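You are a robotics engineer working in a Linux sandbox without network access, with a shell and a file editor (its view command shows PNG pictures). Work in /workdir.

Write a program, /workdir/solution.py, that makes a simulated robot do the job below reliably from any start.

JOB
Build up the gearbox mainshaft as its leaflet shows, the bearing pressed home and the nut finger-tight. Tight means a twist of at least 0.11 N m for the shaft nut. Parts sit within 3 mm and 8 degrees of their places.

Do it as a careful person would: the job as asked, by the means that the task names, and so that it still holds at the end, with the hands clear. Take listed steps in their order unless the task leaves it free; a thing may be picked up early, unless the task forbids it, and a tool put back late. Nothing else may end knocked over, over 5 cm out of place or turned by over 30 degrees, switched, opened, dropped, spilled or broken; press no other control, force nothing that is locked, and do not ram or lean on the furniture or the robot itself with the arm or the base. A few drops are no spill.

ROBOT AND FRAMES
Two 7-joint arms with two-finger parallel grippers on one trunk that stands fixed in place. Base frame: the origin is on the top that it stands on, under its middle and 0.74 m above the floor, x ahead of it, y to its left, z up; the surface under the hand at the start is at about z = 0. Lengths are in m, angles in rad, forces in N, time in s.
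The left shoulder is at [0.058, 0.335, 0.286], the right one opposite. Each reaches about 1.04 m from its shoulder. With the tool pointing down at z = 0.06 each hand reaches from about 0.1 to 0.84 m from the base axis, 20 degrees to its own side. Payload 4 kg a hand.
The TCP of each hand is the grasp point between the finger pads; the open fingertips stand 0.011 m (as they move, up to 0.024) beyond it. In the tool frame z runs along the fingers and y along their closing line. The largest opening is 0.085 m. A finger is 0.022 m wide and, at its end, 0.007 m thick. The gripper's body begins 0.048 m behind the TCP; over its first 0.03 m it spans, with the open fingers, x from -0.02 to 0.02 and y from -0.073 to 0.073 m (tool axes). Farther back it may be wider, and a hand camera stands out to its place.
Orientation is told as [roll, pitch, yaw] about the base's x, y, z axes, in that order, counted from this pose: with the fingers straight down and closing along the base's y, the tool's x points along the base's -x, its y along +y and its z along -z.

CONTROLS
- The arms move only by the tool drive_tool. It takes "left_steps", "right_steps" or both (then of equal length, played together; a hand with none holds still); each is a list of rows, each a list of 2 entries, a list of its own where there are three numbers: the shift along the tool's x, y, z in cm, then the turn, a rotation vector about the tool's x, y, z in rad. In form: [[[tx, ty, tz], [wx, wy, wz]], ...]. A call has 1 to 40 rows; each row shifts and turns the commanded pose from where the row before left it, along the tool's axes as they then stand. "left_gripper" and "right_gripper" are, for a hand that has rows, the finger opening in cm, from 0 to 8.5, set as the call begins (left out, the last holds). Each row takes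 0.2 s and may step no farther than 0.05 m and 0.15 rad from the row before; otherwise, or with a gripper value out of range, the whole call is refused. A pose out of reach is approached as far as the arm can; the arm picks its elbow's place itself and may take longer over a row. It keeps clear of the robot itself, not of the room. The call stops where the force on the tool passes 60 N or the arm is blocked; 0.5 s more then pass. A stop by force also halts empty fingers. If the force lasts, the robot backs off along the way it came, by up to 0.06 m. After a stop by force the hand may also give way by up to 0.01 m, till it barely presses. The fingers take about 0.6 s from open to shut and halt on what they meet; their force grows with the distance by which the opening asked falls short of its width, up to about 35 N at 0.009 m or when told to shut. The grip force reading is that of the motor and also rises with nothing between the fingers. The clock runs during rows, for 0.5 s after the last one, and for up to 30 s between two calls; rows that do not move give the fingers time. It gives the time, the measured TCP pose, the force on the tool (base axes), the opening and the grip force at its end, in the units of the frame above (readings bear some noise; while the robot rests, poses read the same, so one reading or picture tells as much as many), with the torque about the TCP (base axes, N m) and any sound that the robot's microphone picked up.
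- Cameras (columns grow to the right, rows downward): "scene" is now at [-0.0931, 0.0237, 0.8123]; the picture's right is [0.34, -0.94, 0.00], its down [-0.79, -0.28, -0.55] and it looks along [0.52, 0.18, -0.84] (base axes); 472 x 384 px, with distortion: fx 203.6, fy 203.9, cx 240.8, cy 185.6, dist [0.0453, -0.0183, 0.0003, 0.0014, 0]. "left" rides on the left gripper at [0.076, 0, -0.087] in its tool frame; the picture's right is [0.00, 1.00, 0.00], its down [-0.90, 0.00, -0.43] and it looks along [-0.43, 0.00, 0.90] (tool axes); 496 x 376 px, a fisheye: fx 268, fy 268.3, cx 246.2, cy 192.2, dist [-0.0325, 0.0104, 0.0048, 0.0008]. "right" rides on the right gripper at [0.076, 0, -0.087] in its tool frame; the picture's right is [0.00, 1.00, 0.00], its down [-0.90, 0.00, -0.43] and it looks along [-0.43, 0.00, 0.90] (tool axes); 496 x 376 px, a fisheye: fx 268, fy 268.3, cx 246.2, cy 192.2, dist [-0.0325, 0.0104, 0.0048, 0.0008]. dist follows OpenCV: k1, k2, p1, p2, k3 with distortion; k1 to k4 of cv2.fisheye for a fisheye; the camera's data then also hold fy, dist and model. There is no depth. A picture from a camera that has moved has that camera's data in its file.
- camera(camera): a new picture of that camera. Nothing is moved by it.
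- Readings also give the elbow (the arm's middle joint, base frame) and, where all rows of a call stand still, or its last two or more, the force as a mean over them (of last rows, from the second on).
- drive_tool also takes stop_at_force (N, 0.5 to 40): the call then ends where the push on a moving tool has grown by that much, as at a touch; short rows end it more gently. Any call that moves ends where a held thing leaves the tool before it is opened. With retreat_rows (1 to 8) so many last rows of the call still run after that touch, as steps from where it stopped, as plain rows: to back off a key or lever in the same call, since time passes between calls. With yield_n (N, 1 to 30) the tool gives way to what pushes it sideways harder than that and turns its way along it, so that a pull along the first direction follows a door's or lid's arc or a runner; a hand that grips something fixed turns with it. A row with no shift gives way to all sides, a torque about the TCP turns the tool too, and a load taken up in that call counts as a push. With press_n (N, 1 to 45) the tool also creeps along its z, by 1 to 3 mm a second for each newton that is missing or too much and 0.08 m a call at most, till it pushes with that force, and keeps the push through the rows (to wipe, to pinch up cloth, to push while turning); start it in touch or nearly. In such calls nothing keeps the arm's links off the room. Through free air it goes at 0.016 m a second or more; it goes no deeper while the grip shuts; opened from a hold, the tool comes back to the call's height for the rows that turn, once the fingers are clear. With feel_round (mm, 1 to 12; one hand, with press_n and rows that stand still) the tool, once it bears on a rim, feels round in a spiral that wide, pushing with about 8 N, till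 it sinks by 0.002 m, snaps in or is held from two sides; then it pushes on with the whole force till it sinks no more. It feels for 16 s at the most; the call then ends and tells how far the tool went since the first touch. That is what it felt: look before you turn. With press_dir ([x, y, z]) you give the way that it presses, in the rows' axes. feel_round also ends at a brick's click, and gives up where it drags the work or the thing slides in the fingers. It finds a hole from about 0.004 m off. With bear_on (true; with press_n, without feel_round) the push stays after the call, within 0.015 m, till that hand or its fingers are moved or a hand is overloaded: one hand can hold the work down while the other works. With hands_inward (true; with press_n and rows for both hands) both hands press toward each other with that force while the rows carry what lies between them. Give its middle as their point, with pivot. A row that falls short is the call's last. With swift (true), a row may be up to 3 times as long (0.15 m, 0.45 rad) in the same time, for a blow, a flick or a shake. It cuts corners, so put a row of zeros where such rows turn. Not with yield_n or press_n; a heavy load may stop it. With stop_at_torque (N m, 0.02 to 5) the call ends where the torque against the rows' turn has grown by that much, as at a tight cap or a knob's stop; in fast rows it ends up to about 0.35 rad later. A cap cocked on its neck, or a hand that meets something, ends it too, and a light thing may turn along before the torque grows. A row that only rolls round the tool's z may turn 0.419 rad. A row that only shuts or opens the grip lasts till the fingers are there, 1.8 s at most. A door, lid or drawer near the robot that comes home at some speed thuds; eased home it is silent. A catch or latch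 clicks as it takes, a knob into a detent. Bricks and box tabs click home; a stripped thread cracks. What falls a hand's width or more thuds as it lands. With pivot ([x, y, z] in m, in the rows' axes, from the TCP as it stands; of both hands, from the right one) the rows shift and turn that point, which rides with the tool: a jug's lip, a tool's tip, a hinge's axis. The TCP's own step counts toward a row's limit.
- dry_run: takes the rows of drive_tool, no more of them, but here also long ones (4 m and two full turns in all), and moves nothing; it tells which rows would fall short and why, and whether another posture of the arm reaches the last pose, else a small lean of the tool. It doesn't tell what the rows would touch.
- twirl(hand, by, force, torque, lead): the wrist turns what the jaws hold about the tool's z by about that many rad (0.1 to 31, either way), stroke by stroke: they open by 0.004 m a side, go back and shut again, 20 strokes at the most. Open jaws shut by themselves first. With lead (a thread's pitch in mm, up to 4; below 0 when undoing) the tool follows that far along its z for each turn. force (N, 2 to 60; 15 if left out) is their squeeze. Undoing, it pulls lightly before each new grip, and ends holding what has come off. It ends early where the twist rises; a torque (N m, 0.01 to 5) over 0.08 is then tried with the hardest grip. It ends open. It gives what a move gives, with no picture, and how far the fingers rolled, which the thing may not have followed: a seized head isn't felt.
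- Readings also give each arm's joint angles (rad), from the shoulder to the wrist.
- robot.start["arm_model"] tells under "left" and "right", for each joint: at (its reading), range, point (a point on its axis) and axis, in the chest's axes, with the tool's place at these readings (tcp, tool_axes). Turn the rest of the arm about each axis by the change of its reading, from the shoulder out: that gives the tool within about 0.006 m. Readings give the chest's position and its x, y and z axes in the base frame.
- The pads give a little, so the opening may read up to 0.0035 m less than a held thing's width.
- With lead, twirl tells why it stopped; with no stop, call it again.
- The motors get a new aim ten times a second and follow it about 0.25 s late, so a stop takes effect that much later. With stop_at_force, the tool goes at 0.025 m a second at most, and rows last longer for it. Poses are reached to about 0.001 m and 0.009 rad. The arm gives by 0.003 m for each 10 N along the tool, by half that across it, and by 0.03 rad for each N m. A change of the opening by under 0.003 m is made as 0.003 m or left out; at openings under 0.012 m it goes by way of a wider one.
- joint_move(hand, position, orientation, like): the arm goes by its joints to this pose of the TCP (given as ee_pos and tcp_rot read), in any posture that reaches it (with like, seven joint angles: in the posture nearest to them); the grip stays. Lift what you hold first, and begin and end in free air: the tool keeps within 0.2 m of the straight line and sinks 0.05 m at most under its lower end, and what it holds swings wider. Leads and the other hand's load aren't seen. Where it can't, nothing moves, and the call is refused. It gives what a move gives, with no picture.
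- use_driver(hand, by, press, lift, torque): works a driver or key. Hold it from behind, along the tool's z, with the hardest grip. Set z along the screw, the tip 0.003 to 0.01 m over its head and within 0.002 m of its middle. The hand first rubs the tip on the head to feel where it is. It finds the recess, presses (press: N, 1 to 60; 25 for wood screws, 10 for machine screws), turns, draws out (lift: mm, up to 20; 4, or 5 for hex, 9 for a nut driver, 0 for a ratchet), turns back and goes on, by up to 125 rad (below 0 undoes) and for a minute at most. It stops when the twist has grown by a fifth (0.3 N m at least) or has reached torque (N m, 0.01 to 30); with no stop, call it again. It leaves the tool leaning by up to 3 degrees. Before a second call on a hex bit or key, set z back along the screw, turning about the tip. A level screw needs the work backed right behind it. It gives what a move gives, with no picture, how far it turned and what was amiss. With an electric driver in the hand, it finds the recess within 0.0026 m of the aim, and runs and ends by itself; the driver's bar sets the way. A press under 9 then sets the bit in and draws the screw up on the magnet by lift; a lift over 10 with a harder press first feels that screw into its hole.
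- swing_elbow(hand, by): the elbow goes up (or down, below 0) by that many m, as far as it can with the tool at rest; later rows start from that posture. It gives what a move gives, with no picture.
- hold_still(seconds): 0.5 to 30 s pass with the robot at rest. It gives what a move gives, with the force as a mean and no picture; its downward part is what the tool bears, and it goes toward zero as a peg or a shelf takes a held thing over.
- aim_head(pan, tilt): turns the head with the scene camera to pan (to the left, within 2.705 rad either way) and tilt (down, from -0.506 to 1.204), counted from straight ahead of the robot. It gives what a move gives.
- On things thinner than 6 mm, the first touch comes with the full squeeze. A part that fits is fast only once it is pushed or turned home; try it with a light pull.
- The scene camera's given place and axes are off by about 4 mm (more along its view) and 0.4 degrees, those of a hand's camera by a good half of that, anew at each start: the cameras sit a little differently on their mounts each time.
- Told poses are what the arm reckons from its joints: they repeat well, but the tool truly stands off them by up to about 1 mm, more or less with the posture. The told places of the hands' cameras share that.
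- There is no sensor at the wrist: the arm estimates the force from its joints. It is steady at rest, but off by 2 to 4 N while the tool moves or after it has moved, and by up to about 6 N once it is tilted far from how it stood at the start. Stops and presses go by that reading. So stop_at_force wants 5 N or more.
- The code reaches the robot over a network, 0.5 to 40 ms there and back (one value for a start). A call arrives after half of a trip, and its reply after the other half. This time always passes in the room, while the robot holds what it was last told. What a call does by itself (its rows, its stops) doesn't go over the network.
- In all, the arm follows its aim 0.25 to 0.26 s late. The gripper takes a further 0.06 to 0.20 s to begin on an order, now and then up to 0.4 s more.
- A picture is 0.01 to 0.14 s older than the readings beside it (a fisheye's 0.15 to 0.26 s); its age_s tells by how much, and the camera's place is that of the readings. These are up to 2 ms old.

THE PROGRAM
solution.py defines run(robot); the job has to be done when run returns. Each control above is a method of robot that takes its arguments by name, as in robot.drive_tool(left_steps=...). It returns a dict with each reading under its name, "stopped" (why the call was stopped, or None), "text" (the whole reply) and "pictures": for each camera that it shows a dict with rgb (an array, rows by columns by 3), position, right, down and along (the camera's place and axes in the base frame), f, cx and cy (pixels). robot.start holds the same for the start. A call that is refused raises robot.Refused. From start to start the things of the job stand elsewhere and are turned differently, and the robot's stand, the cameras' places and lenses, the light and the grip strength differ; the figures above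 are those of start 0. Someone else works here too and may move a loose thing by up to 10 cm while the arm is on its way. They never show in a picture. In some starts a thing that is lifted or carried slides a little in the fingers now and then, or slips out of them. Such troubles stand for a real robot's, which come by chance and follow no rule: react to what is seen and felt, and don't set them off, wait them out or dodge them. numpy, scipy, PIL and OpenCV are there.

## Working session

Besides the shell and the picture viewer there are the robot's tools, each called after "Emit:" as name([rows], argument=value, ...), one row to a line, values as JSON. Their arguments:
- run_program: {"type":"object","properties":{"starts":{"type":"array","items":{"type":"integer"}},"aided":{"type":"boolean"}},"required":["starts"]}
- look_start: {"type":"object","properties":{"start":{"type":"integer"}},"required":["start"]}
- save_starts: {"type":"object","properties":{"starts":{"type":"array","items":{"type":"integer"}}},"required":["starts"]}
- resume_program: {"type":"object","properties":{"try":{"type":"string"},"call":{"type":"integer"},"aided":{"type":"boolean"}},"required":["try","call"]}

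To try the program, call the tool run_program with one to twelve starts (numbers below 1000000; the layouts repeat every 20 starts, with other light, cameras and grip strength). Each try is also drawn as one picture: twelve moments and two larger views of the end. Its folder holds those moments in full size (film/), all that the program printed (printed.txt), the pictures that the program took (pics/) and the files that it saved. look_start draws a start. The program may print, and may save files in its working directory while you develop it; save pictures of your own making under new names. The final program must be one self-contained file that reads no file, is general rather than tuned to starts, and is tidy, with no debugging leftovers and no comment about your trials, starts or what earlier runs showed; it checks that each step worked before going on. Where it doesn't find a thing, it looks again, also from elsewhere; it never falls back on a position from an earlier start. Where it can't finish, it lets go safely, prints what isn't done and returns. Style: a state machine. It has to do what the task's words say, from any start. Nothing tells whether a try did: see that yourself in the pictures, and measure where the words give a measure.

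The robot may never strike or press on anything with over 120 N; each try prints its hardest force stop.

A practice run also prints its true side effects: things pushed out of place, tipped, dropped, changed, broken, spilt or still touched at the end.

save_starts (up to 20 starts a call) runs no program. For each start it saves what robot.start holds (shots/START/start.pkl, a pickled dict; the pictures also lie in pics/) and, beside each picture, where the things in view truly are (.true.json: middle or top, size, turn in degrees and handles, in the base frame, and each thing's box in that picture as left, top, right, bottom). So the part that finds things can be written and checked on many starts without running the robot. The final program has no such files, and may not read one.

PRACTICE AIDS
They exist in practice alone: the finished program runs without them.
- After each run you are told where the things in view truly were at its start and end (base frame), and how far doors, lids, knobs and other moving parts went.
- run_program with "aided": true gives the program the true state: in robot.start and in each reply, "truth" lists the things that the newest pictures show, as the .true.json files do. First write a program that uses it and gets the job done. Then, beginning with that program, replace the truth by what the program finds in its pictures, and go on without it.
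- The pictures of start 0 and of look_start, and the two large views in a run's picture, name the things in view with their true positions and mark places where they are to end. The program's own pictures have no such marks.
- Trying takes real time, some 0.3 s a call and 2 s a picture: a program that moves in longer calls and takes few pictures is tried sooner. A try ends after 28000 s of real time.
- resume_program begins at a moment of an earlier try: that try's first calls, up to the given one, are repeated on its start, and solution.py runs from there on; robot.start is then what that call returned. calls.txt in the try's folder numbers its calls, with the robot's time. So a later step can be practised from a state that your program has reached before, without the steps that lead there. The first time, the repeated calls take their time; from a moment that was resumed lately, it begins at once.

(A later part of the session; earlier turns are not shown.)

Emit:
run_program(starts=[60,61,63,64,65,66,67,68], aided=true)

```text
start 60: the program ran to its end; ended at 1018 s after 702 calls; force stops 0; side effects: ch carrier was pushed out of place; picture: runs/018_start60/film.png
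truly, at the start (base frame, m): thrust collar middle [0.46, 0.485, 0.022], turned -90.0 degrees; bronze bush middle [0.522, 0.426, 0.008], turned 58.0 degrees; large golden gear middle [0.368, 0.401, 0.019], turned -160.0 degrees; thrust collar middle [0.378, 0.475, 0.015], turned -94.0 degrees; double sliding gear middle [0.245, 0.312, 0.029], turned 92.0 degrees; thrust collar middle [0.445, 0.163, 0.015], turned -79.0 degrees; bronze bush middle [0.377, -0.068, 0.008], turned 41.0 degrees; black gear middle [0.381, 0.065, 0.019], turned -11.0 degrees; small splined gear middle [0.454, 0.229, 0.019], turned -95.0 degrees; thrust collar middle [0.459, 0.014, 0.022], turned -94.0 degrees; seal sleeve middle [0.217, 0.224, 0.017], turned 89.0 degrees; ball bearing middle [0.25, 0.151, 0.018], turned -57.0 degrees; shaft nut middle [0.274, 0.221, 0.018], turned 153.0 degrees; spark plug middle [0.487, 0.592, 0.048], turned -90.0 degrees; carrier nut middle [0.41, 0.58, 0.006], turned -90.0 degrees; carrier nut middle [0.355, 0.58, 0.006], turned -90.0 degrees
truly, at the end (base frame, m): large golden gear middle [0.366, 0.249, 0.071], turned 115.0 degrees; thrust collar middle [0.365, 0.25, 0.082], turned 134.0 degrees; double sliding gear middle [0.365, 0.25, 0.102], turned 150.0 degrees; black gear middle [0.364, 0.25, 0.132], turned -14.0 degrees; small splined gear middle [0.365, 0.25, 0.147], turned -30.0 degrees; thrust collar middle [0.365, 0.25, 0.157], turned -153.0 degrees; seal sleeve middle [0.365, 0.25, 0.178], turned -75.0 degrees; ball bearing middle [0.365, 0.25, 0.167], turned -146.0 degrees; shaft nut middle [0.292, 0.136, 0.018], turned 150.0 degrees; starter case middle [0.355, -0.335, 0.071], turned -90.0 degrees; new armature middle [0.44,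 -0.176, 0.06], turned -90.0 degrees; brush plate middle [0.295, -0.205, 0.006], turned -90.0 degrees; cam carrier middle [0.355, 0.69, 0.009], turned -90.0 degrees; burnt armature middle [0.44, -0.104, 0.06], turned -90.0 degrees; carrier nut middle [0.24, 0.63, 0.006], turned -90.0 degrees; blue inlet camshaft middle [0.452, 1.035, 0.034], turned -90.0 degrees
large golden gear: slipped out of the fingers
thrust collar: slipped out of the fingers
seal sleeve: not where it was seen
shaft nut: not where it was seen
shaft nut: has moved
shaft nut: has moved
shaft nut: has moved
shaft nut: has moved
shaft nut: has moved
shaft nut: has moved
shaft nut: has moved
shaft nut: has moved
shaft nut: has moved
shaft nut: a finger met something
shaft nut: has moved
Not done: shaft nut

start 61: the program ran to its end; ended at 958 s after 922 calls; force stops 0; side effects: none; picture: runs/018_start61/film.png
truly, at the start (base frame, m): thrust collar middle [0.36, 0.485, 0.022], turned -90.0 degrees; bronze bush middle [0.149, 0.363, 0.02], turned 39.0 degrees; large golden gear middle [0.25, 0.41, 0.019], turned -118.0 degrees; thrust collar middle [0.36, 0.423, 0.022], turned -90.0 degrees; double sliding gear middle [0.094, 0.43, 0.02], turned -2.0 degrees; thrust collar middle [0.308, 0.122, 0.015], turned -119.0 degrees; bronze bush middle [0.126, 0.183, 0.02], turned 77.0 degrees; black gear middle [0.159, 0.073, 0.019], turned 131.0 degrees; small splined gear middle [0.279, 0.057, 0.019], turned 155.0 degrees; thrust collar middle [0.36, 0.015, 0.022], turned -90.0 degrees; seal sleeve middle [0.336, 0.34, 0.017], turned 161.0 degrees; ball bearing middle [0.145, 0.292, 0.018], turned -167.0 degrees; shaft nut middle [0.533, 0.027, 0.006], turned -117.0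 degrees; burnt armature middle [0.34, -0.104, 0.06], turned -90.0 degrees; gearbox mainshaft middle [0.265, 0.25, 0.104], turned -90.0 degrees; new armature middle [0.34, -0.176, 0.06], turned -90.0 degrees
truly, at the end (base frame, m): thrust collar middle [0.265, 0.25, 0.082], turned -62.0 degrees; large golden gear middle [0.265, 0.25, 0.071], turned -108.0 degrees; double sliding gear middle [0.265, 0.25, 0.102], turned -89.0 degrees; thrust collar middle [0.265, 0.251, 0.157], turned 166.0 degrees; black gear middle [0.266, 0.25, 0.132], turned -163.0 degrees; small splined gear middle [0.265, 0.25, 0.147], turned -150.0 degrees; seal sleeve middle [0.336, 0.34, 0.017], turned 161.0 degrees; ball bearing middle [0.145, 0.292, 0.018], turned -167.0 degrees; shaft nut middle [0.533, 0.027, 0.006], turned -117.0 degrees; starter case middle [0.255, -0.335, 0.071], turned -90.0 degrees; new armature middle [0.34, -0.176, 0.06], turned -90.0 degrees; starter motor leaflet middle [0.559, -0.335, 0.133], turned -90.0 degrees; blue inlet camshaft middle [0.352, 1.035, 0.034], turned -90.0 degrees; cam carrier middle [0.255, 0.69, 0.009], turned -90.0 degrees; cylinder head leaflet middle [0.559, 0.83, 0.133], turned -90.0 degrees; burnt armature middle [0.34, -0.104, 0.06], turned -90.0 degrees
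large golden gear: a finger met something
thrust collar: slipped out of the fingers
ball bearing: out of this hand's reach
ball bearing: out of reach
ball bearing: not found
ball bearing: out of reach
ball bearing: not found
ball bearing: out of reach
ball bearing: not found
ball bearing: out of reach
ball bearing: not found
ball bearing: out of reach
ball bearing: not found
ball bearing: out of reach
ball bearing: not found
ball bearing: out of reach
ball bearing: not found
Not done: ball bearing, seal sleeve, shaft nut

start 63: the program ran to its end; ended at 915 s after 662 calls; force stops 0; side effects: ch carrier was pushed out of place; picture: runs/018_start63/film.png
truly, at the start (base frame, m): thrust collar middle [0.358, 0.244, 0.015], turned -104.0 degrees; bronze bush middle [0.291, -0.085, 0.02], turned 156.0 degrees; large golden gear middle [0.194, 0.139, 0.019], turned -151.0 degrees; thrust collar middle [0.41, 0.223, 0.022], turned -90.0 degrees; double sliding gear middle [0.278, 0.34, 0.02], turned 5.0 degrees; thrust collar middle [0.358, -0.163, 0.015], turned -93.0 degrees; bronze bush middle [0.373, -0.054, 0.02], turned -53.0 degrees; black gear middle [0.143, -0.046, 0.014], turned -88.0 degrees; small splined gear middle [0.293, 0.185, 0.019], turned 47.0 degrees; thrust collar middle [0.41, -0.185, 0.022], turned -90.0 degrees; seal sleeve middle [0.297, -0.163, 0.017], turned -133.0 degrees; ball bearing middle [0.217, 0.261, 0.018], turned -148.0 degrees; shaft nut middle [0.313, -0.294, 0.006], turned 170.0 degrees; mainshaft leaflet middle [0.571, -0.001, 0.133], turned -90.0 degrees; burnt armature middle [0.39, -0.304, 0.06], turned -90.0 degrees; spark plug middle [0.437, 0.392, 0.048], turned -90.0 degrees
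truly, at the end (base frame, m): bronze bush middle [0.315, 0.051, 0.071], turned 162.0 degrees; large golden gear middle [0.315, 0.051, 0.071], turned 128.0 degrees; thrust collar middle [0.315, 0.05, 0.082], turned -120.0 degrees; double sliding gear middle [0.315, 0.05, 0.102], turned 150.0 degrees; black gear middle [0.315, 0.05, 0.132], turned 90.0 degrees; small splined gear middle [0.315, 0.051, 0.147], turned -90.0 degrees; thrust collar middle [0.314, 0.05, 0.157], turned -45.0 degrees; seal sleeve middle [0.315, 0.05, 0.178], turned -107.0 degrees; ball bearing middle [0.315, 0.05, 0.167], turned 107.0 degrees; shaft nut middle [0.338, -0.148, 0.023], turned -149.0 degrees; starter case middle [0.305, -0.535, 0.071], turned -90.0 degrees; new armature middle [0.39, -0.376, 0.06], turned -90.0 degrees; brush plate middle [0.245, -0.405, 0.006], turned -90.0 degrees; cam carrier middle [0.305, 0.49, 0.009], turned -90.0 degrees; blue inlet camshaft middle [0.402, 0.835, 0.034], turned -90.0 degrees; burnt armature middle [0.39, -0.304, 0.06], turned -90.0 degrees
thrust collar: slipped out over the shaft
ball bearing: slipped out of the fingers
shaft nut: slipped out of the fingers
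shaft nut: has moved
shaft nut: has moved
shaft nut: has moved
shaft nut: has moved
shaft nut: has moved
shaft nut: has moved
shaft nut: has moved
shaft nut: has moved
shaft nut: has moved
shaft nut: has moved
shaft nut: has moved
shaft nut: has moved
shaft nut: has moved
Not done: shaft nut

start 64: the program ran to its end; ended at 443 s after 355 calls; force stops 0; side effects: none; picture: runs/018_start64/film.png
truly, at the start (base frame, m): thrust collar middle [0.264, 0.404, 0.015], turned -126.0 degrees; bronze bush middle [0.418, 0.401, 0.008], turned 45.0 degrees; large golden gear middle [0.187, 0.505, 0.019], turned 165.0 degrees; thrust collar middle [0.263, 0.469, 0.015], turned -80.0 degrees; double sliding gear middle [0.381, 0.329, 0.029], turned -134.0 degrees; thrust collar middle [0.36, 0.127, 0.022], turned -90.0 degrees; bronze bush middle [0.2, 0.412, 0.02], turned 32.0 degrees; black gear middle [0.283, 0.155, 0.019], turned -10.0 degrees; small splined gear middle [0.175, 0.102, 0.019], turned 3.0 degrees; thrust collar middle [0.36, 0.065, 0.022], turned -90.0 degrees; seal sleeve middle [0.345, 0.216, 0.017], turned 52.0 degrees; ball bearing middle [0.107, 0.417, 0.014], turned 163.0 degrees; shaft nut middle [0.191, 0.199, 0.018], turned -162.0 degrees; spark plug middle [0.387, 0.642, 0.048], turned -90.0 degrees; dowel pin middle [0.387, 0.68, 0.021], turned -90.0 degrees; dowel pin middle [0.387, 0.718, 0.021], turned -90.0 degrees
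truly, at the end (base frame, m): thrust collar middle [0.264, 0.404, 0.015], turned -126.0 degrees; bronze bush middle [0.418, 0.401, 0.008], turned 45.0 degrees; large golden gear middle [0.187, 0.505, 0.019], turned 165.0 degrees; thrust collar middle [0.276, 0.483, 0.015], turned -75.0 degrees; double sliding gear middle [0.381, 0.329, 0.029], turned -134.0 degrees; thrust collar middle [0.36, 0.127, 0.022], turned -90.0 degrees; bronze bush middle [0.2, 0.412, 0.02], turned 32.0 degrees; black gear middle [0.283, 0.155, 0.019], turned -10.0 degrees; small splined gear middle [0.175, 0.102, 0.019], turned 3.0 degrees; thrust collar middle [0.36, 0.065, 0.022], turned -90.0 degrees; seal sleeve middle [0.345, 0.216, 0.017], turned 52.0 degrees; ball bearing middle [0.107, 0.417, 0.014], turned 163.0 degrees; shaft nut middle [0.191, 0.199, 0.018], turned -162.0 degrees; starter case middle [0.255, -0.285, 0.071], turned -90.0 degrees; new armature middle [0.34, -0.126, 0.06], turned -90.0 degrees; starter motor leaflet middle [0.559, -0.285, 0.133], turned -90.0 degrees
Not done: thrust collar, bronze bush, large golden gear, thrust collar, double sliding gear, thrust collar, bronze bush, black gear, small splined gear, thrust collar, ball bearing, seal sleeve, shaft nut

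start 65: the program ran to its end; ended at 893 s after 526 calls; force stops 0; side effects: none; picture: runs/018_start65/film.png
truly, at the start (base frame, m): thrust collar middle [0.262, 0.487, 0.015], turned -112.0 degrees; bronze bush middle [0.342, 0.193, 0.02], turned 116.0 degrees; large golden gear middle [0.139, 0.516, 0.019], turned -93.0 degrees; thrust collar middle [0.36, 0.473, 0.022], turned -90.0 degrees; double sliding gear middle [0.31, 0.594, 0.022], turned 3.0 degrees; thrust collar middle [0.36, 0.127, 0.022], turned -90.0 degrees; bronze bush middle [0.156, 0.051, 0.02], turned -14.0 degrees; black gear middle [0.232, 0.123, 0.019], turned 71.0 degrees; small splined gear middle [0.223, 0.411, 0.019], turned 77.0 degrees; thrust collar middle [0.315, 0.067, 0.015], turned -84.0 degrees; seal sleeve middle [0.493, 0.01, 0.005], turned -159.0 degrees; ball bearing middle [0.373, 0.379, 0.018], turned -130.0 degrees; shaft nut middle [0.153, 0.372, 0.018], turned -27.0 degrees; spark plug middle [0.387, 0.642, 0.048], turned -90.0 degrees; dowel pin middle [0.387, 0.68, 0.021], turned -90.0 degrees; dowel pin middle [0.387, 0.718, 0.021], turned -90.0 degrees
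truly, at the end (base frame, m): large golden gear middle [0.265, 0.301, 0.071], turned -148.0 degrees; thrust collar middle [0.265, 0.3, 0.082], turned -90.0 degrees; double sliding gear middle [0.265, 0.3, 0.102], turned -30.0 degrees; black gear middle [0.266, 0.3, 0.132], turned 135.0 degrees; small splined gear middle [0.265, 0.3, 0.147], turned -148.0 degrees; thrust collar middle [0.265, 0.3, 0.157], turned -113.0 degrees; seal sleeve middle [0.265, 0.3, 0.178], turned -83.0 degrees; ball bearing middle [0.265, 0.3, 0.167], turned -115.0 degrees; shaft nut middle [0.265, 0.3, 0.188], turned -60.0 degrees; starter case middle [0.255, -0.285, 0.071], turned -90.0 degrees; new armature middle [0.34, -0.126, 0.06], turned -90.0 degrees; starter motor leaflet middle [0.559, -0.285, 0.133], turned -90.0 degrees; cam carrier middle [0.255, 0.74, 0.009], turned -90.0 degrees; blue inlet camshaft middle [0.352, 1.085, 0.034], turned -90.0 degrees; burnt armature middle [0.34, -0.054, 0.06], turned -90.0 degrees; cylinder head leaflet middle [0.558, 0.88, 0.133], turned -90.0 degrees
seal sleeve: not where it was seen
The mainshaft is built up.

start 66: the program ran to its end; ended at 889 s after 561 calls; force stops 0; side effects: none; picture: runs/018_start66/film.png
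truly, at the start (base frame, m): thrust collar middle [0.35, 0.409, 0.015], turned -83.0 degrees; bronze bush middle [0.332, 0.508, 0.008], turned 6.0 degrees; large golden gear middle [0.328, 0.338, 0.019], turned 159.0 degrees; thrust collar middle [0.41, 0.373, 0.022], turned -90.0 degrees; double sliding gear middle [0.387, 0.085, 0.029], turned -91.0 degrees; thrust collar middle [0.356, 0.004, 0.015], turned -54.0 degrees; bronze bush middle [0.469, 0.06, 0.008], turned -156.0 degrees; black gear middle [0.149, 0.153, 0.015], turned 153.0 degrees; small splined gear middle [0.151, 0.022, 0.014], turned 30.0 degrees; thrust collar middle [0.41, -0.035, 0.022], turned -90.0 degrees; seal sleeve middle [0.475, 0.347, 0.005], turned -50.0 degrees; ball bearing middle [0.189, 0.289, 0.018], turned -149.0 degrees; shaft nut middle [0.252, 0.022, 0.018], turned -83.0 degrees; gearbox mainshaft middle [0.315, 0.2, 0.104], turned -90.0 degrees; burnt armature middle [0.39, -0.154, 0.06], turned -90.0 degrees; spark plug middle [0.437, 0.542, 0.048], turned -90.0 degrees
truly, at the end (base frame, m): large golden gear middle [0.315, 0.2, 0.071], turned 134.0 degrees; thrust collar middle [0.315, 0.2, 0.082], turned -91.0 degrees; double sliding gear middle [0.315, 0.2, 0.102], turned -31.0 degrees; black gear middle [0.315, 0.201, 0.132], turned -138.0 degrees; small splined gear middle [0.315, 0.2, 0.147], turned 89.0 degrees; thrust collar middle [0.315, 0.201, 0.157], turned 75.0 degrees; seal sleeve middle [0.315, 0.2, 0.178], turned -5.0 degrees; ball bearing middle [0.315, 0.2, 0.167], turned -135.0 degrees; shaft nut middle [0.315, 0.2, 0.188], turned -61.0 degrees; starter case middle [0.305, -0.385, 0.071], turned -90.0 degrees; new armature middle [0.39, -0.226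, 0.06], turned -90.0 degrees; cam carrier middle [0.305, 0.64, 0.009], turned -90.0 degrees; brush plate middle [0.245, -0.255, 0.006], turned -90.0 degrees; blue inlet camshaft middle [0.402, 0.985, 0.034], turned -90.0 degrees; cam carrier middle [0.305, 0.588, 0.009], turned -90.0 degrees; burnt armature middle [0.39, -0.154, 0.06], turned -90.0 degrees
ball bearing: out of reach
ball bearing: not found
seal sleeve: not where it was seen
The mainshaft is built up.

start 67: the program ran to its end; ended at 1105 s after 625 calls; force stops 0; side effects: none; picture: runs/018_start67/film.png
truly, at the start (base frame, m): thrust collar middle [0.341, 0.234, 0.015], turned -116.0 degrees; bronze bush middle [0.147, 0.108, 0.013], turned -91.0 degrees; large golden gear middle [0.14, 0.174, 0.014], turned -129.0 degrees; thrust collar middle [0.308, 0.175, 0.015], turned -69.0 degrees; double sliding gear middle [0.33, -0.082, 0.029], turned -180.0 degrees; thrust collar middle [0.412, -0.068, 0.015], turned -92.0 degrees; bronze bush middle [0.482, -0.218, 0.008], turned 54.0 degrees; black gear middle [0.341, -0.17, 0.019], turned -96.0 degrees; small splined gear middle [0.222, -0.18, 0.019], turned 43.0 degrees; thrust collar middle [0.41, -0.185, 0.022], turned -90.0 degrees; seal sleeve middle [0.228, -0.114, 0.017], turned 118.0 degrees; ball bearing middle [0.21, -0.038, 0.018], turned -7.0 degrees; shaft nut middle [0.328, -0.28, 0.006], turned 80.0 degrees; mainshaft leaflet middle [0.606, 0.117, 0.133], turned -86.0 degrees; gearbox mainshaft middle [0.315, 0.05, 0.104], turned -90.0 degrees; burnt armature middle [0.39, -0.304, 0.06], turned -90.0 degrees
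truly, at the end (base frame, m): large golden gear middle [0.315, 0.05, 0.071], turned 49.0 degrees; thrust collar middle [0.315, 0.05, 0.082], turned -108.0 degrees; double sliding gear middle [0.315, 0.05, 0.102], turned 90.0 degrees; black gear middle [0.315, 0.051, 0.132], turned -90.0 degrees; small splined gear middle [0.315, 0.05, 0.147], turned 30.0 degrees; seal sleeve middle [0.315, 0.05, 0.178], turned 118.0 degrees; ball bearing middle [0.315, 0.05, 0.167], turned 16.0 degrees; shaft nut middle [0.315, 0.05, 0.188], turned -59.0 degrees; starter case middle [0.305, -0.535, 0.071], turned -90.0 degrees; new armature middle [0.39, -0.376, 0.06], turned -90.0 degrees; cam carrier middle [0.305, 0.49, 0.009], turned -90.0 degrees; dowel pin middle [0.437, 0.468, 0.021], turned -90.0 degrees; cylinder head leaflet middle [0.608, 0.63, 0.133], turned -90.0 degrees; brush plate middle [0.245, -0.405, 0.006], turned -90.0 degrees; cam carrier middle [0.305, 0.438, 0.009], turned -90.0 degrees; spark plug middle [0.437, 0.392, 0.048], turned -90.0 degrees
thrust collar: slipped out of the fingers
double sliding gear: slipped out of the fingers
thrust collar: the grip is not as wide as the part
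thrust collar: not where it was seen
bronze bush: not where it was seen
ball bearing: slipped out of the fingers
The mainshaft is built up.

start 68: the program ran to its end; ended at 868 s after 501 calls; force stops 0; side effects: none; picture: runs/018_start68/film.png
truly, at the start (base frame, m): thrust collar middle [0.268, 0.113, 0.015], turned -130.0 degrees; bronze bush middle [0.116, -0.024, 0.02], turned 49.0 degrees; large golden gear middle [0.08, 0.167, 0.007], turned -108.0 degrees; thrust collar middle [0.313, 0.208, 0.015], turned -58.0 degrees; double sliding gear middle [0.173, 0.182, 0.029], turned 169.0 degrees; thrust collar middle [0.299, -0.218, 0.015], turned -81.0 degrees; bronze bush middle [0.435, 0.131, 0.008], turned 89.0 degrees; black gear middle [0.289, -0.146, 0.019], turned -116.0 degrees; small splined gear middle [0.183, -0.118, 0.019], turned 75.0 degrees; thrust collar middle [0.36, -0.235, 0.022], turned -90.0 degrees; seal sleeve middle [0.388, -0.047, 0.017], turned 156.0 degrees; ball bearing middle [0.273, 0.275, 0.016], turned -174.0 degrees; shaft nut middle [0.192, -0.185, 0.018], turned -100.0 degrees; mainshaft leaflet middle [0.562, -0.028, 0.133], turned -90.0 degrees; spark plug middle [0.387, 0.342, 0.048], turned -90.0 degrees; dowel pin middle [0.387, 0.38, 0.021], turned -90.0 degrees
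truly, at the end (base frame, m): large golden gear middle [0.265, 0.0, 0.071], turned -101.0 degrees; double sliding gear middle [0.265, 0.001, 0.102], turned -91.0 degrees; black gear middle [0.265, 0.0, 0.132], turned -120.0 degrees; small splined gear middle [0.265, 0.0, 0.147], turned 90.0 degrees; seal sleeve middle [0.265, 0.0, 0.178], turned -54.0 degrees; ball bearing middle [0.265, 0.0, 0.167], turned -163.0 degrees; shaft nut middle [0.265, 0.0, 0.188], turned -121.0 degrees; starter case middle [0.255, -0.585, 0.071], turned -90.0 degrees; new armature middle [0.34, -0.426, 0.06], turned -90.0 degrees; cam carrier middle [0.255, 0.44, 0.009], turned -90.0 degrees; starter motor leaflet middle [0.559, -0.585, 0.133], turned -90.0 degrees; cylinder head leaflet middle [0.558, 0.58, 0.133], turned -90.0 degrees; brush plate middle [0.195, -0.455, 0.006], turned -90.0 degrees; burnt armature middle [0.34, -0.354, 0.06], turned -90.0 degrees; dowel pin middle [0.387, 0.418, 0.021], turned -90.0 degrees; cam carrier middle [0.255, 0.388, 0.009], turned -90.0 degrees
The mainshaft is built up.
```

```bash
cd /workdir/runs; grep -h -B1 -A1 "SLID" 018_*/debug.txt | cut -c1-210 | grep -E "SLID|!" ; echo; echo ==== 64; head -32 018_start64/debug.txt | cut -c1-170
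```

```text
     SLID [-0.4 -0.6 21.1 -0.1] -> [-0.9 -0.1 92.5 -0.5] at [0.365 0.25  0.153] gap 0.045
     SLID [-0.4 -0.6 19.1 -0.2] -> [ 0.4  0.7 80.8 -0.6] at [0.366 0.25  0.153] gap 0.039
     ! [0.36  0.377 0.249] stopped in row 5 (left hand): the held thing left the tool; the commanded pose is now the measured one ['heard: thud']
     SLID [-0.1  0.1 14.2 -0.3] -> [-12.5 -19.8 230.3  -0.3] at [0.36  0.377 0.249] gap 0.0
     SLID [ 0.7  0.  14.4 -0.1] -> [ 1.2  0.7 83.4 -0.3] at [0.366 0.25  0.154] gap 0.071
     ! [0.378 0.475 0.1  ] stopped in row 4 (left hand): the held thing left the tool; the commanded pose is now the measured one []
     SLID [ 0.7 -0.2 20.6 -0.3] -> [ 0.9  0.5 85.  -0.3] at [0.378 0.475 0.1  ] gap 0.0
     SLID [-1.1  0.2 22.  -0.2] -> [-0.2 -0.6 71.1 -0.6] at [0.365 0.25  0.153] gap 0.045
     SLID [ 0.4  0.1 26.4 -0.2] -> [-0.2 -0.  51.  -0.3] at [0.365 0.25  0.153] gap 0.063
     SLID [ 0.2 -0.6 22.  -0.2] -> [ 1.3 -0.9 30.9 -0.5] at [0.364 0.251 0.153] gap 0.045
     SLID [ 0.5 -0.3 17.8 -0.4] -> [ 1.3 -0.2 15.4 -0.2] at [0.325 0.317 0.249] gap 0.025
     SLID [ 1.3 -0.2 15.4 -0.2] -> [-0.6  0.7 21.  -2.9] at [0.365 0.251 0.153] gap 0.039
     SLID [ 0.4  0.6 14.8 -0.4] -> [ 1.5 -0.1 20.9 -0.3] at [0.363 0.251 0.153] gap 0.066
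     SLID [-277.   411.9  -65.9  -20.8] -> [-281.4  411.4   -4.8  -20.3] at [0.329 0.627 0.096] gap 0.018
     SLID [-281.4  411.4   -4.8  -20.3] -> [-187.3  260.7   65.6   -0.6] at [0.324 0.456 0.082] gap 0.018
     SLID [-187.3  260.7   65.6   -0.6] -> [-187.5  262.8   31.1   -0.5] at [0.323 0.457 0.051] gap 0.018
     SLID [-187.5  262.8   31.1   -0.5] -> [-188.4  261.6   25.7   -0.3] at [0.324 0.457 0.045] gap 0.018
     SLID [-273.6  153.3   38.4   -4.8] -> [-273.1  154.7   97.5   -4.4] at [0.312 0.451 0.111] gap 0.018
     SLID [-273.1  154.7   97.5   -4.4] -> [-265.5  145.6  118.9  -11.5] at [0.307 0.455 0.082] gap 0.018
     SLID [-265.5  145.6  118.9  -11.5] -> [-271.2  145.6   90.1  -11.4] at [0.307 0.455 0.053] gap 0.018
     SLID [-271.2  145.6   90.1  -11.4] -> [-272.8  146.5   80.5  -11.3] at [0.307 0.455 0.043] gap 0.018
     SLID [ 0.5  0.1 20.9 -0.2] -> [-1.5  0.2 92.6 -1.3] at [0.265 0.25  0.154] gap 0.045
     SLID [-0.3  0.2 18.7 -0.3] -> [-1.2  0.5 81.6 -0.5] at [0.266 0.25  0.154] gap 0.039
     SLID [ 1.1 -0.2 18.  -0.4] -> [ 1.4  0.1 81.5 -1.5] at [0.264 0.252 0.152] gap 0.071
     SLID [ 0.3 -0.3 21.8  0.6] -> [ 2.3  0.4 71.2 -0.3] at [0.264 0.252 0.153] gap 0.045
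     SLID [  9.9  -0.9  28.6 -15.4] -> [ 10.7  -0.1  29.2 -32.6] at [0.234 0.128 0.096] gap 0.042
     SLID [-1.2  0.3 26.7  0.7] -> [-0.6  0.2 50.5 -0.4] at [0.265 0.251 0.152] gap 0.063
     ! [0.308 0.123 0.105] stopped in row 5 (left hand): the held thing left the tool; the commanded pose is now the measured one []
     SLID [-0.7  0.2 21.7 -0.4] -> [-0.3 -2.3 90.4 -0.1] at [0.308 0.123 0.105] gap 0.0
     SLID [ 0.5  0.4 20.9 -0.5] -> [ 0.3 -0.1 31.  -1. ] at [0.265 0.251 0.153] gap 0.045
     SLID [-0.7  0.5 18.5 -0.4] -> [-0.5  0.  21.2 -0.4] at [0.265 0.25  0.153] gap 0.039
     SLID [ 0.1  0.3 14.2 -0.6] -> [ 0.4  0.2 20.5 -0.1] at [0.266 0.25  0.152] gap 0.065
     SLID [ 0.5 -0.6 20.3 -0.2] -> [ 0.2  0.5 92.5 -0.2] at [0.315 0.05  0.153] gap 0.045
     SLID [ 0.9 -0.8 18.1 -0.3] -> [-0.5 -1.  81.4 -0.8] at [0.314 0.049 0.153] gap 0.039
     SLID [ 0.3  0.1 13.4 -0.1] -> [ 0.5 -1.4 81.9  1.8] at [0.314 0.05  0.153] gap 0.072
     SLID [-0.8  0.8 22.1 -0.2] -> [-0.2 -0.1 71.6 -0.3] at [0.315 0.05  0.154] gap 0.045
     SLID [-8.5 -0.1 29.8  2.9] -> [ -9.    0.1  30.  -10.1] at [0.369 0.164 0.25 ] gap 0.041
     SLID [-0.1 -0.3 27.  -0.3] -> [ 0.8 -0.3 50.4 -0.5] at [0.315 0.051 0.152] gap 0.063
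     SLID [ 0.5 -0.4 21.  -0.5] -> [-0.3 -0.2 23.1 -0.2] at [0.285 0.051 0.249] gap 0.031
     SLID [-0.3 -0.2 23.1 -0.2] -> [-2.1  0.2 79.1 -1.8] at [0.315 0.051 0.201] gap 0.015
     SLID [-5.9  0.3 18.5  5.1] -> [-6.1  0.1 18.3 -9.1] at [ 0.226 -0.06   0.076] gap 0.05
     SLID [ 1.2 -0.5 13.9 -0.2] -> [ 1.4  0.7 21.  -0.7] at [0.314 0.051 0.153] gap 0.065
     SLID [ 0.  -0.1 16.6 -0.3] -> [ 0.3 -0.1 20.5  0. ] at [0.335 0.123 0.248] gap 0.036
     ! [0.217 0.262 0.103] stopped in row 6 (right hand): the held thing left the tool; the commanded pose is now the measured one []
     SLID [-0.9  0.2 16.6 -0.1] -> [ -2.  -40.5  84.8 178. ] at [0.217 0.262 0.103] gap 0.026
     ! [ 0.33  -0.124  0.25 ] stopped in row 13 (right hand): the held thing left the tool; the commanded pose is now the measured one ['heard: thud']
     SLID [-1.1 -0.3 22.  -0.4] -> [ 26.6   6.9 224.8  95.7] at [ 0.33  -0.124  0.25 ] gap 0.0
     SLID [ 26.6   6.9 224.8  95.7] -> [ 24.6   3.4 226.6  89.8] at [ 0.33  -0.124  0.249] gap 0.0
     SLID [-219.9  536.2   82.1   81.7] -> [-226.8  534.5  147.1   81.5] at [0.305 0.445 0.1  ] gap 0.018
     SLID [-226.8  534.5  147.1   81.5] -> [-139.7  365.3  127.2   67.1] at [0.31  0.258 0.084] gap 0.018
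     SLID [-139.7  365.3  127.2   67.1] -> [-154.8  365.3   94.4   67.3] at [0.311 0.258 0.052] gap 0.018
     SLID [-154.8  365.3   94.4   67.3] -> [-156.3  364.9   89.9   67.3] at [0.312 0.258 0.045] gap 0.018
     SLID [ 0.  -0.3 20.6 -0.2] -> [-1.3  0.6 92.8 -0.4] at [0.266 0.3   0.154] gap 0.046
     SLID [ 0.8  0.1 18.1 -0.1] -> [-3.  -1.2 81.5 -0.4] at [0.266 0.298 0.153] gap 0.039
     SLID [-0.5 -1.1 13.  -0.1] -> [-4.3 -1.1 82.  -1.9] at [0.265 0.299 0.153] gap 0.071
     SLID [-0.7  0.1 22.  -0.2] -> [-0.9 -1.  70.4 -0.2] at [0.265 0.299 0.152] gap 0.045
     SLID [-2.8 -0.  27.4  4.9] -> [-2.3  0.  28.6 -0.3] at [0.293 0.497 0.058] gap 0.063
     SLID [-1.   0.  25.5 -0.4] -> [-0.5  0.9 51.9 -0.4] at [0.266 0.3   0.154] gap 0.063
     SLID [-1.3 -0.6 22.4 -0.4] -> [-1.1 -0.5 31.6 -0.5] at [0.265 0.299 0.154] gap 0.045
     SLID [ 0.9  0.3 16.1 -0.4] -> [ 0.2 -0.2 20.9 -0.1] at [0.265 0.3   0.153] gap 0.039
     SLID [-0.3 -0.4 15.4 -0.2] -> [-0.5 -0.7 21.  -0.3] at [0.266 0.299 0.153] gap 0.065
     SLID [-0.6 -0.2 22.4 -0.4] -> [-0.6  0.6 92.1 -0.3] at [0.316 0.2   0.153] gap 0.045
     SLID [-0.3  0.7 18.6 -0.3] -> [ 0.7 -0.4 80.9 -0.4] at [0.314 0.201 0.153] gap 0.04
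     SLID [-0.1  0.4 15.4 -0.3] -> [ 0.1 -0.4 81.4 -1. ] at [0.314 0.201 0.152] gap 0.071
     SLID [-0.6  0.3 23.3 -0.1] -> [ 0.9  0.5 71.  -0.3] at [0.315 0.201 0.153] gap 0.045
     SLID [ 0.5 -0.2 26.1 -0.1] -> [-0.3 -0.5 51.2 -0.4] at [0.315 0.199 0.153] gap 0.063
     SLID [-1.6  0.2 23.8 -0.3] -> [ 0.6 -0.9 31.6 -0.1] at [0.314 0.2   0.154] gap 0.046
     SLID [ 0.1  0.2 18.  -0.4] -> [-1.8  0.9 20.8 -0.3] at [0.317 0.2   0.153] gap 0.04
     SLID [-0.7  0.1 14.8 -0.8] -> [-0.3 -0.4 21.6 -0.5] at [0.314 0.201 0.154] gap 0.065
     SLID [ 5.   0.1 18.5 17.4] -> [  5.1  -0.3  19.4 -21.3] at [0.294 0.083 0.078] gap 0.036
     ! [0.308 0.175 0.103] stopped in row 5 (right hand): the held thing left the tool; the commanded pose is now the measured one []
     SLID [-1.   0.  21.3 -0.1] -> [-1.5  4.9 88.5 -0.1] at [0.308 0.175 0.103] gap 0.02
     SLID [-1.3 -0.  20.9 -0. ] -> [-2.5 -0.5 92.1 -0.9] at [0.316 0.05  0.153] gap 0.045
     SLID [-1.1 -0.3 19.4 -0.5] -> [-1.6 -0.4 81.3 -0.6] at [0.316 0.05  0.153] gap 0.039
     SLID [ 1.1  0.7 12.4 -0.2] -> [-1.3 -1.7 82.5 -0.8] at [0.315 0.05  0.153] gap 0.072
     SLID [-1.5 -0.8 22.4  0. ] -> [-1.1  0.4 71.6 -0.3] at [0.316 0.05  0.154] gap 0.046
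     ! [ 0.33  -0.082  0.124] stopped in row 5 (right hand): the held thing left the tool; the commanded pose is now the measured one []
     SLID [-0.6 -0.9 27.4 -0.3] -> [-26.3 -15.7  93.6   0.4] at [ 0.33  -0.082  0.124] gap 0.016
     SLID [ 0.5 -0.  27.1 -0.3] -> [-0.8 -0.7 50.8 -0.5] at [0.315 0.051 0.153] gap 0.063
     SLID [-1.6 -0.7 20.2 -0.1] -> [-1.6 -0.1 31.4 -0.3] at [0.316 0.05  0.153] gap 0.045
     SLID [-3.7  0.1 25.7 57.3] -> [ -3.7   0.1  26.8 122. ] at [0.292 0.19  0.077] gap 0.025
     SLID [  0.1   0.4  16.8 179.9] -> [ -0.2  -0.3  21.1 178.6] at [0.315 0.05  0.153] gap 0.04
     SLID [ 0.2  0.1 13.9 -0.3] -> [-0.4 -0.6 20.4 -0.8] at [0.315 0.05  0.152] gap 0.065
     ! [ 0.21  -0.038  0.104] stopped in row 5 (right hand): the held thing left the tool; the commanded pose is now the measured one []
     SLID [-1.1  0.4 18.4 -0.2] -> [-2.2  1.7 86.  -0.4] at [ 0.21  -0.038  0.104] gap 0.001
     SLID [ 0.8  0.5 17.4 -0.2] -> [ 0.8 -0.3 18.1  3.9] at [0.314 0.051 0.21 ] gap 0.041
     SLID [ 0.8 -0.3 18.1  3.9] -> [ 0.5  0.5 18.5 -0.6] at [0.314 0.051 0.186] gap 0.055
     SLID [ 0.3  0.  21.2 -0.2] -> [-0.8 -0.3 25.8 -1.1] at [0.316 0.05  0.214] gap 0.037
     SLID [ 0.8 -0.8 21.8 -0.1] -> [-1.  -0.3 91.7 -1.7] at [ 0.263 -0.001  0.153] gap 0.045
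     SLID [ 0.5  0.5 17.6 -0.2] -> [-1.5 -0.3 80.8 -2.4] at [ 0.263 -0.001  0.153] gap 0.039
     SLID [ 0.4 -0.2 12.5 -0.3] -> [ 1.5  0.9 82.4 -0.7] at [0.265 0.001 0.153] gap 0.071
     SLID [-0.6 -0.6 23.  -0.3] -> [-0.6  0.1 70.9 -0.9] at [0.265 0.001 0.153] gap 0.045
     SLID [-0.4 -0.3 25.7 -0.1] -> [-0.3  0.7 50.4 -0.2] at [0.264 0.001 0.152] gap 0.063
     SLID [-0.9  0.1 22.1 -0.5] -> [-0.5 -0.3 31.3 -0.5] at [ 0.265 -0.     0.153] gap 0.045
     SLID [ 0.1 -0.  15.  -0.1] -> [ 1.7 -0.7 21.8 -0.4] at [ 0.263 -0.001  0.154] gap 0.066
     SLID [-6.2 -0.6 18.7 16.3] -> [ -6.1  -0.4  18.7 -18.9] at [0.259 0.195 0.077] gap 0.042
     SLID [ -6.1  -0.4  18.7 -18.9] -> [ -5.9   0.4  19.2 -22.9] at [0.261 0.194 0.038] gap 0.055

==== 64
[0 thrust collar] find_mat t=0 real=0 pic=0
[0 thrust collar] survey t=11 real=6 pic=0
     stand [0.263 0.299 0.196] 0.002 0.515 [0.255 0.301 0.   ] [0.271 0.14 ]
[0 thrust collar] choose t=43 real=46 pic=8
     candidates [0.78, 0.73, 0.58, 0.57, 0.31, 0.28]
[0 thrust collar] inspect t=43 real=59 pic=8
     grasp left [0.26  0.468 0.038] heading 1.05 tilt -0.2 lean 0.2 cost 6.2
     look merit 0.69 [0.263 0.469 0.014] tilt 0 err [-0.1  0.4 -0.5] true tilt 0
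[0 thrust collar] approach t=63 real=72 pic=9
     grasp left [0.264 0.467 0.038] heading 2.09 tilt -0.2 lean 0.2 cost 6.2
     hover merit 0.75 [0.263 0.469 0.015] tilt 0 err [-0.2  0.3 -0.3] true tilt 0
     grasp left [0.264 0.467 0.038] heading 2.09 tilt -0.2 lean 0.2 cost 6.2
[0 thrust collar] take t=66 real=75 pic=10
     closed 0.032 off [-0.498  0.404  0.533] hold [ 5.8  0.  19.9] -0.206
[0 thrust collar] set_down t=75 real=81 pic=10
     set down [0.276 0.483 0.012]
[0 thrust collar] inspect t=84 real=87 pic=10
     grasp left [0.276 0.483 0.036] heading 2.09 tilt 0.0 lean 0.0 cost 3.2
     look merit 0.73 [0.277 0.484 0.016] tilt 0 err [-0.3  0.7  0.9] true tilt 0
[0 thrust collar] approach t=88 real=94 pic=11
     grasp left [0.277 0.484 0.037] heading 2.09 tilt 0.0 lean 0.0 cost 3.2
     hover merit 0.67 [0.276 0.484 0.016] tilt 0 err [-0.7  0.5  0.7] true tilt 0
     grasp left [0.276 0.484 0.037] heading 2.09 tilt 0.0 lean 0.0 cost 3.2
[0 thrust collar] take t=91 real=97 pic=12
     closed 0.031 off [ 0.072 -0.031  0.835] hold [-0.  -0.  19.3] 0.004
[0 thrust collar] set_down t=100 real=102 pic=12
     set down [0.276 0.483 0.012]
[0 thrust collar] inspect t=110 real=110 pic=12
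     grasp left [0.276 0.483 0.036] heading 2.09 tilt 0.0 lean 0.0 cost 3.2
     look merit 0.73 [0.277 0.482 0.016] tilt 0 err [-0.4  0.3  0.9] true tilt 0
[0 thrust collar] approach t=113 real=116 pic=13
     grasp left [0.277 0.482 0.037] heading 2.09 tilt 0.0 lean 0.0 cost 3.2
```

```bash
cd /workdir/runs; echo ==== 60; grep -A45 -m1 "^\[12" 018_start60/debug.txt | cut -c1-170; echo ==== 63; grep -A42 -m1 "^\[12" 018_start63/debug.txt | cut -c1-170; echo === 61;  grep -A16 -m1 "^\[10" 018_start61/debug.txt | cut -c1-170
```

```text
==== 60
[12 shaft nut] choose t=798 real=734 pic=97
     candidates [0.71, 0.32, 0.29, 0.27, 0.26, 0.25]
[12 shaft nut] inspect t=798 real=739 pic=97
     grasp right [0.274 0.221 0.041] heading -0.44 tilt 0.0 lean 0.0 cost 2.5
     look merit 0.56 [0.272 0.221 0.017] tilt 0 err [-1.5 -0.1 -1.1] true tilt 0
[12 shaft nut] approach t=814 real=748 pic=98
     grasp right [0.272 0.221 0.04 ] heading -0.48 tilt 0.0 lean 0.0 cost 2.6
     hover merit 0.59 [0.273 0.221 0.017] tilt 0 err [-0.8  0.4 -1.1] true tilt 0
     grasp right [0.273 0.221 0.039] heading -0.48 tilt 0.0 lean 0.0 cost 2.6
[12 shaft nut] take t=817 real=751 pic=99
     closed 0.022 off [ 0.228 -0.053 -0.488] hold [-0.2  0.  16.6] 0.001
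[12 shaft nut] set_down t=827 real=755 pic=99
     set down [0.292 0.136 0.012]
[12 shaft nut] inspect t=837 real=761 pic=99
     grasp left [0.292 0.136 0.04 ] heading 0.0 tilt 0.0 lean 0.0 cost 2.3
     look merit 0.51 [0.293 0.137 0.017] tilt 0 err [ 1.4  0.6 -1.1] true tilt 0
     SETBACK not where it was seen
[12 shaft nut] choose t=850 real=768 pic=100
[12 shaft nut] inspect t=850 real=768 pic=100
     grasp left [0.36  0.642 0.034] heading 2.73 tilt 0.4 lean 0.54 cost 14.3
     look merit 0.39 [0.354 0.636 0.005] tilt 0 err [ 62.2 500.4 -13.5] true tilt 0
[12 shaft nut] approach t=858 real=774 pic=101
     grasp left [0.354 0.636 0.027] heading 2.8 tilt 0.0 lean 0.0 cost 6.0
     hover merit 0.25 [0.356 0.638 0.008] tilt 20 err [ 64.3 501.8  -9.5] true tilt 0
     SETBACK has moved
[12 shaft nut] inspect t=862 real=776 pic=102
     grasp left [0.348 0.636 0.032] heading 2.6 tilt 0.0 lean 0.34 cost 8.0
     look merit 0.43 [0.356 0.639 0.008] tilt 15 err [ 63.6 502.8 -10.2] true tilt 0
[12 shaft nut] approach t=866 real=780 pic=103
     grasp left [0.361 0.64  0.03 ] heading 0.48 tilt 0.0 lean 0.26 cost 7.6
     hover merit 0.25 [0.354 0.637 0.011] tilt 21 err [ 62.2 501.4  -6.6] true tilt 0
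     SETBACK has moved
[12 shaft nut] inspect t=873 real=785 pic=104
     grasp left [0.354 0.64  0.037] heading 0.5 tilt 0.6 lean 0.26 cost 9.0
     look merit 0.41 [0.355 0.637 0.008] tilt 17 err [ 63.1 500.6  -9.8] true tilt 0
[12 shaft nut] approach t=877 real=788 pic=105
     grasp left [0.349 0.635 0.03 ] heading 0.51 tilt 0.0 lean 0.3 cost 7.2
     hover merit 0.35 [0.356 0.638 0.01 ] tilt 20 err [ 63.8 501.6  -8.1] true tilt 0
     grasp left [0.348 0.635 0.031] heading 0.5 tilt 0.0 lean 0.36 cost 6.9
[12 shaft nut] take t=880 real=791 pic=106
     closed 0.018 off [-1.1  0.2  0.5] hold [ 0.5  0.  18. ] 0.007
     SLID [-277.   411.9  -65.9  -20.8] -> [-281.4  411.4   -4.8  -20.3] at [0.329 0.627 0.096] gap 0.018
[12 shaft nut] set_down t=889 real=796 pic=106
     set down [0.324 0.456 0.012]
     SLID [-281.4  411.4   -4.8  -20.3] -> [-187.3  260.7   65.6   -0.6] at [0.324 0.456 0.082] gap 0.018
     SLID [-187.3  260.7   65.6   -0.6] -> [-187.5  262.8   31.1   -0.5] at [0.323 0.457 0.051] gap 0.018
==== 63
[12 shaft nut] choose t=651 real=636 pic=84
     candidates [0.52, 0.3, 0.28, 0.26, 0.24, 0.23]
[12 shaft nut] inspect t=651 real=643 pic=84
     grasp right [ 0.313 -0.292  0.028] heading 0.91 tilt 0.0 lean 0.0 cost 3.3
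     look merit 0.54 [ 0.313 -0.294  0.003] tilt 0 err [ 0.2 -0.1 -3.2] true tilt 0
[12 shaft nut] approach t=661 real=648 pic=85
     grasp right [ 0.313 -0.294  0.025] heading -2.31 tilt 0.0 lean 0.0 cost 2.7
     hover merit 0.53 [ 0.314 -0.294  0.005] tilt 0 err [ 0.5 -0.2 -1.2] true tilt 0
     grasp right [ 0.314 -0.294  0.027] heading -2.28 tilt 0.0 lean 0.0 cost 3.3
[12 shaft nut] take t=667 real=652 pic=86
     closed 0.022 off [-0.512 -0.218  0.179] hold [-0.6 -0.  17.3] 0.007
[12 shaft nut] aim t=676 real=657 pic=86
     ! [ 0.33  -0.124  0.25 ] stopped in row 13 (right hand): the held thing left the tool; the commanded pose is now the measured one ['heard: thud']
     SLID [-1.1 -0.3 22.  -0.4] -> [ 26.6   6.9 224.8  95.7] at [ 0.33  -0.124  0.25 ] gap 0.0
[12 shaft nut] recover t=679 real=659 pic=86
     SLID [ 26.6   6.9 224.8  95.7] -> [ 24.6   3.4 226.6  89.8] at [ 0.33  -0.124  0.249] gap 0.0
     SETBACK slipped out of the fingers
[12 shaft nut] survey t=680 real=659 pic=86
     stand [0.315 0.051 0.196] 0.023 0.464 [0.305 0.051 0.   ] [0.14  0.269]
[12 shaft nut] choose t=705 real=679 pic=94
     candidates [0.29, 0.28, 0.27, 0.26, 0.26, 0.24]
[12 shaft nut] inspect t=705 real=687 pic=94
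     grasp left [0.312 0.443 0.034] heading -0.48 tilt -0.2 lean 0.37 cost 17.4
     look merit 0.41 [0.306 0.437 0.009] tilt 22 err [-32.2 584.8 -14.2] true tilt 90
[12 shaft nut] approach t=718 real=694 pic=95
     grasp left [0.304 0.431 0.034] heading -0.42 tilt -0.6 lean 0.4 cost 10.4
     hover merit 0.22 [0.302 0.437 0.012] tilt 36 err [-36.5 584.9 -11.4] true tilt 90
     SETBACK has moved
[12 shaft nut] inspect t=722 real=697 pic=96
     grasp left [0.314 0.438 0.033] heading 0.4 tilt 0.4 lean 0.27 cost 8.9
     look merit 0.41 [0.303 0.438 0.008] tilt 13 err [-34.8 585.6 -15.4] true tilt 90
[12 shaft nut] approach t=727 real=701 pic=97
     grasp left [0.3   0.437 0.033] heading -0.51 tilt -0.4 lean 0.19 cost 10.9
     hover merit 0.33 [0.304 0.438 0.009] tilt 14 err [-34.3 586.4 -14.1] true tilt 90
     SETBACK has moved
[12 shaft nut] inspect t=731 real=704 pic=98
     grasp left [0.302 0.439 0.034] heading 0.46 tilt -0.2 lean 0.06 cost 8.5
     look merit 0.45 [0.305 0.439 0.008] tilt 18 err [-33.4 587.  -14.9] true tilt 90
[12 shaft nut] approach t=740 real=710 pic=99
     grasp left [0.311 0.439 0.03 ] heading 0.5 tilt 0.0 lean 0.31 cost 8.4
     hover merit 0.28 [0.304 0.437 0.011] tilt 26 err [-34.3 585.2 -11.7] true tilt 90
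     SETBACK has moved
[12 shaft nut] inspect t=747 real=713 pic=100
=== 61
[10 ball bearing] choose t=682 real=657 pic=80
     candidates [0.46]
[10 ball bearing] inspect t=682 real=661 pic=80
     grasp right [0.146 0.286 0.038] heading 1.57 tilt 0.6 lean 0.6 cost 8.4
     look merit 0.66 [0.145 0.291 0.017] tilt 0 err [ 0.4 -1.  -1.1] true tilt 0
[10 ball bearing] approach t=701 real=682 pic=81
     SETBACK out of this hand's reach
[10 ball bearing] inspect t=701 real=699 pic=81
     SETBACK out of reach
[10 ball bearing] choose t=710 real=723 pic=81
     SETBACK not found
[10 ball bearing] survey t=710 real=723 pic=81
     stand [0.265 0.251 0.196] 0.018 0.464 [0.255 0.251 0.   ] [0.14  0.269]
[10 ball bearing] choose t=739 real=743 pic=89
     candidates [0.43]
[10 ball bearing] inspect t=739 real=747 pic=89
     SETBACK out of reach
```

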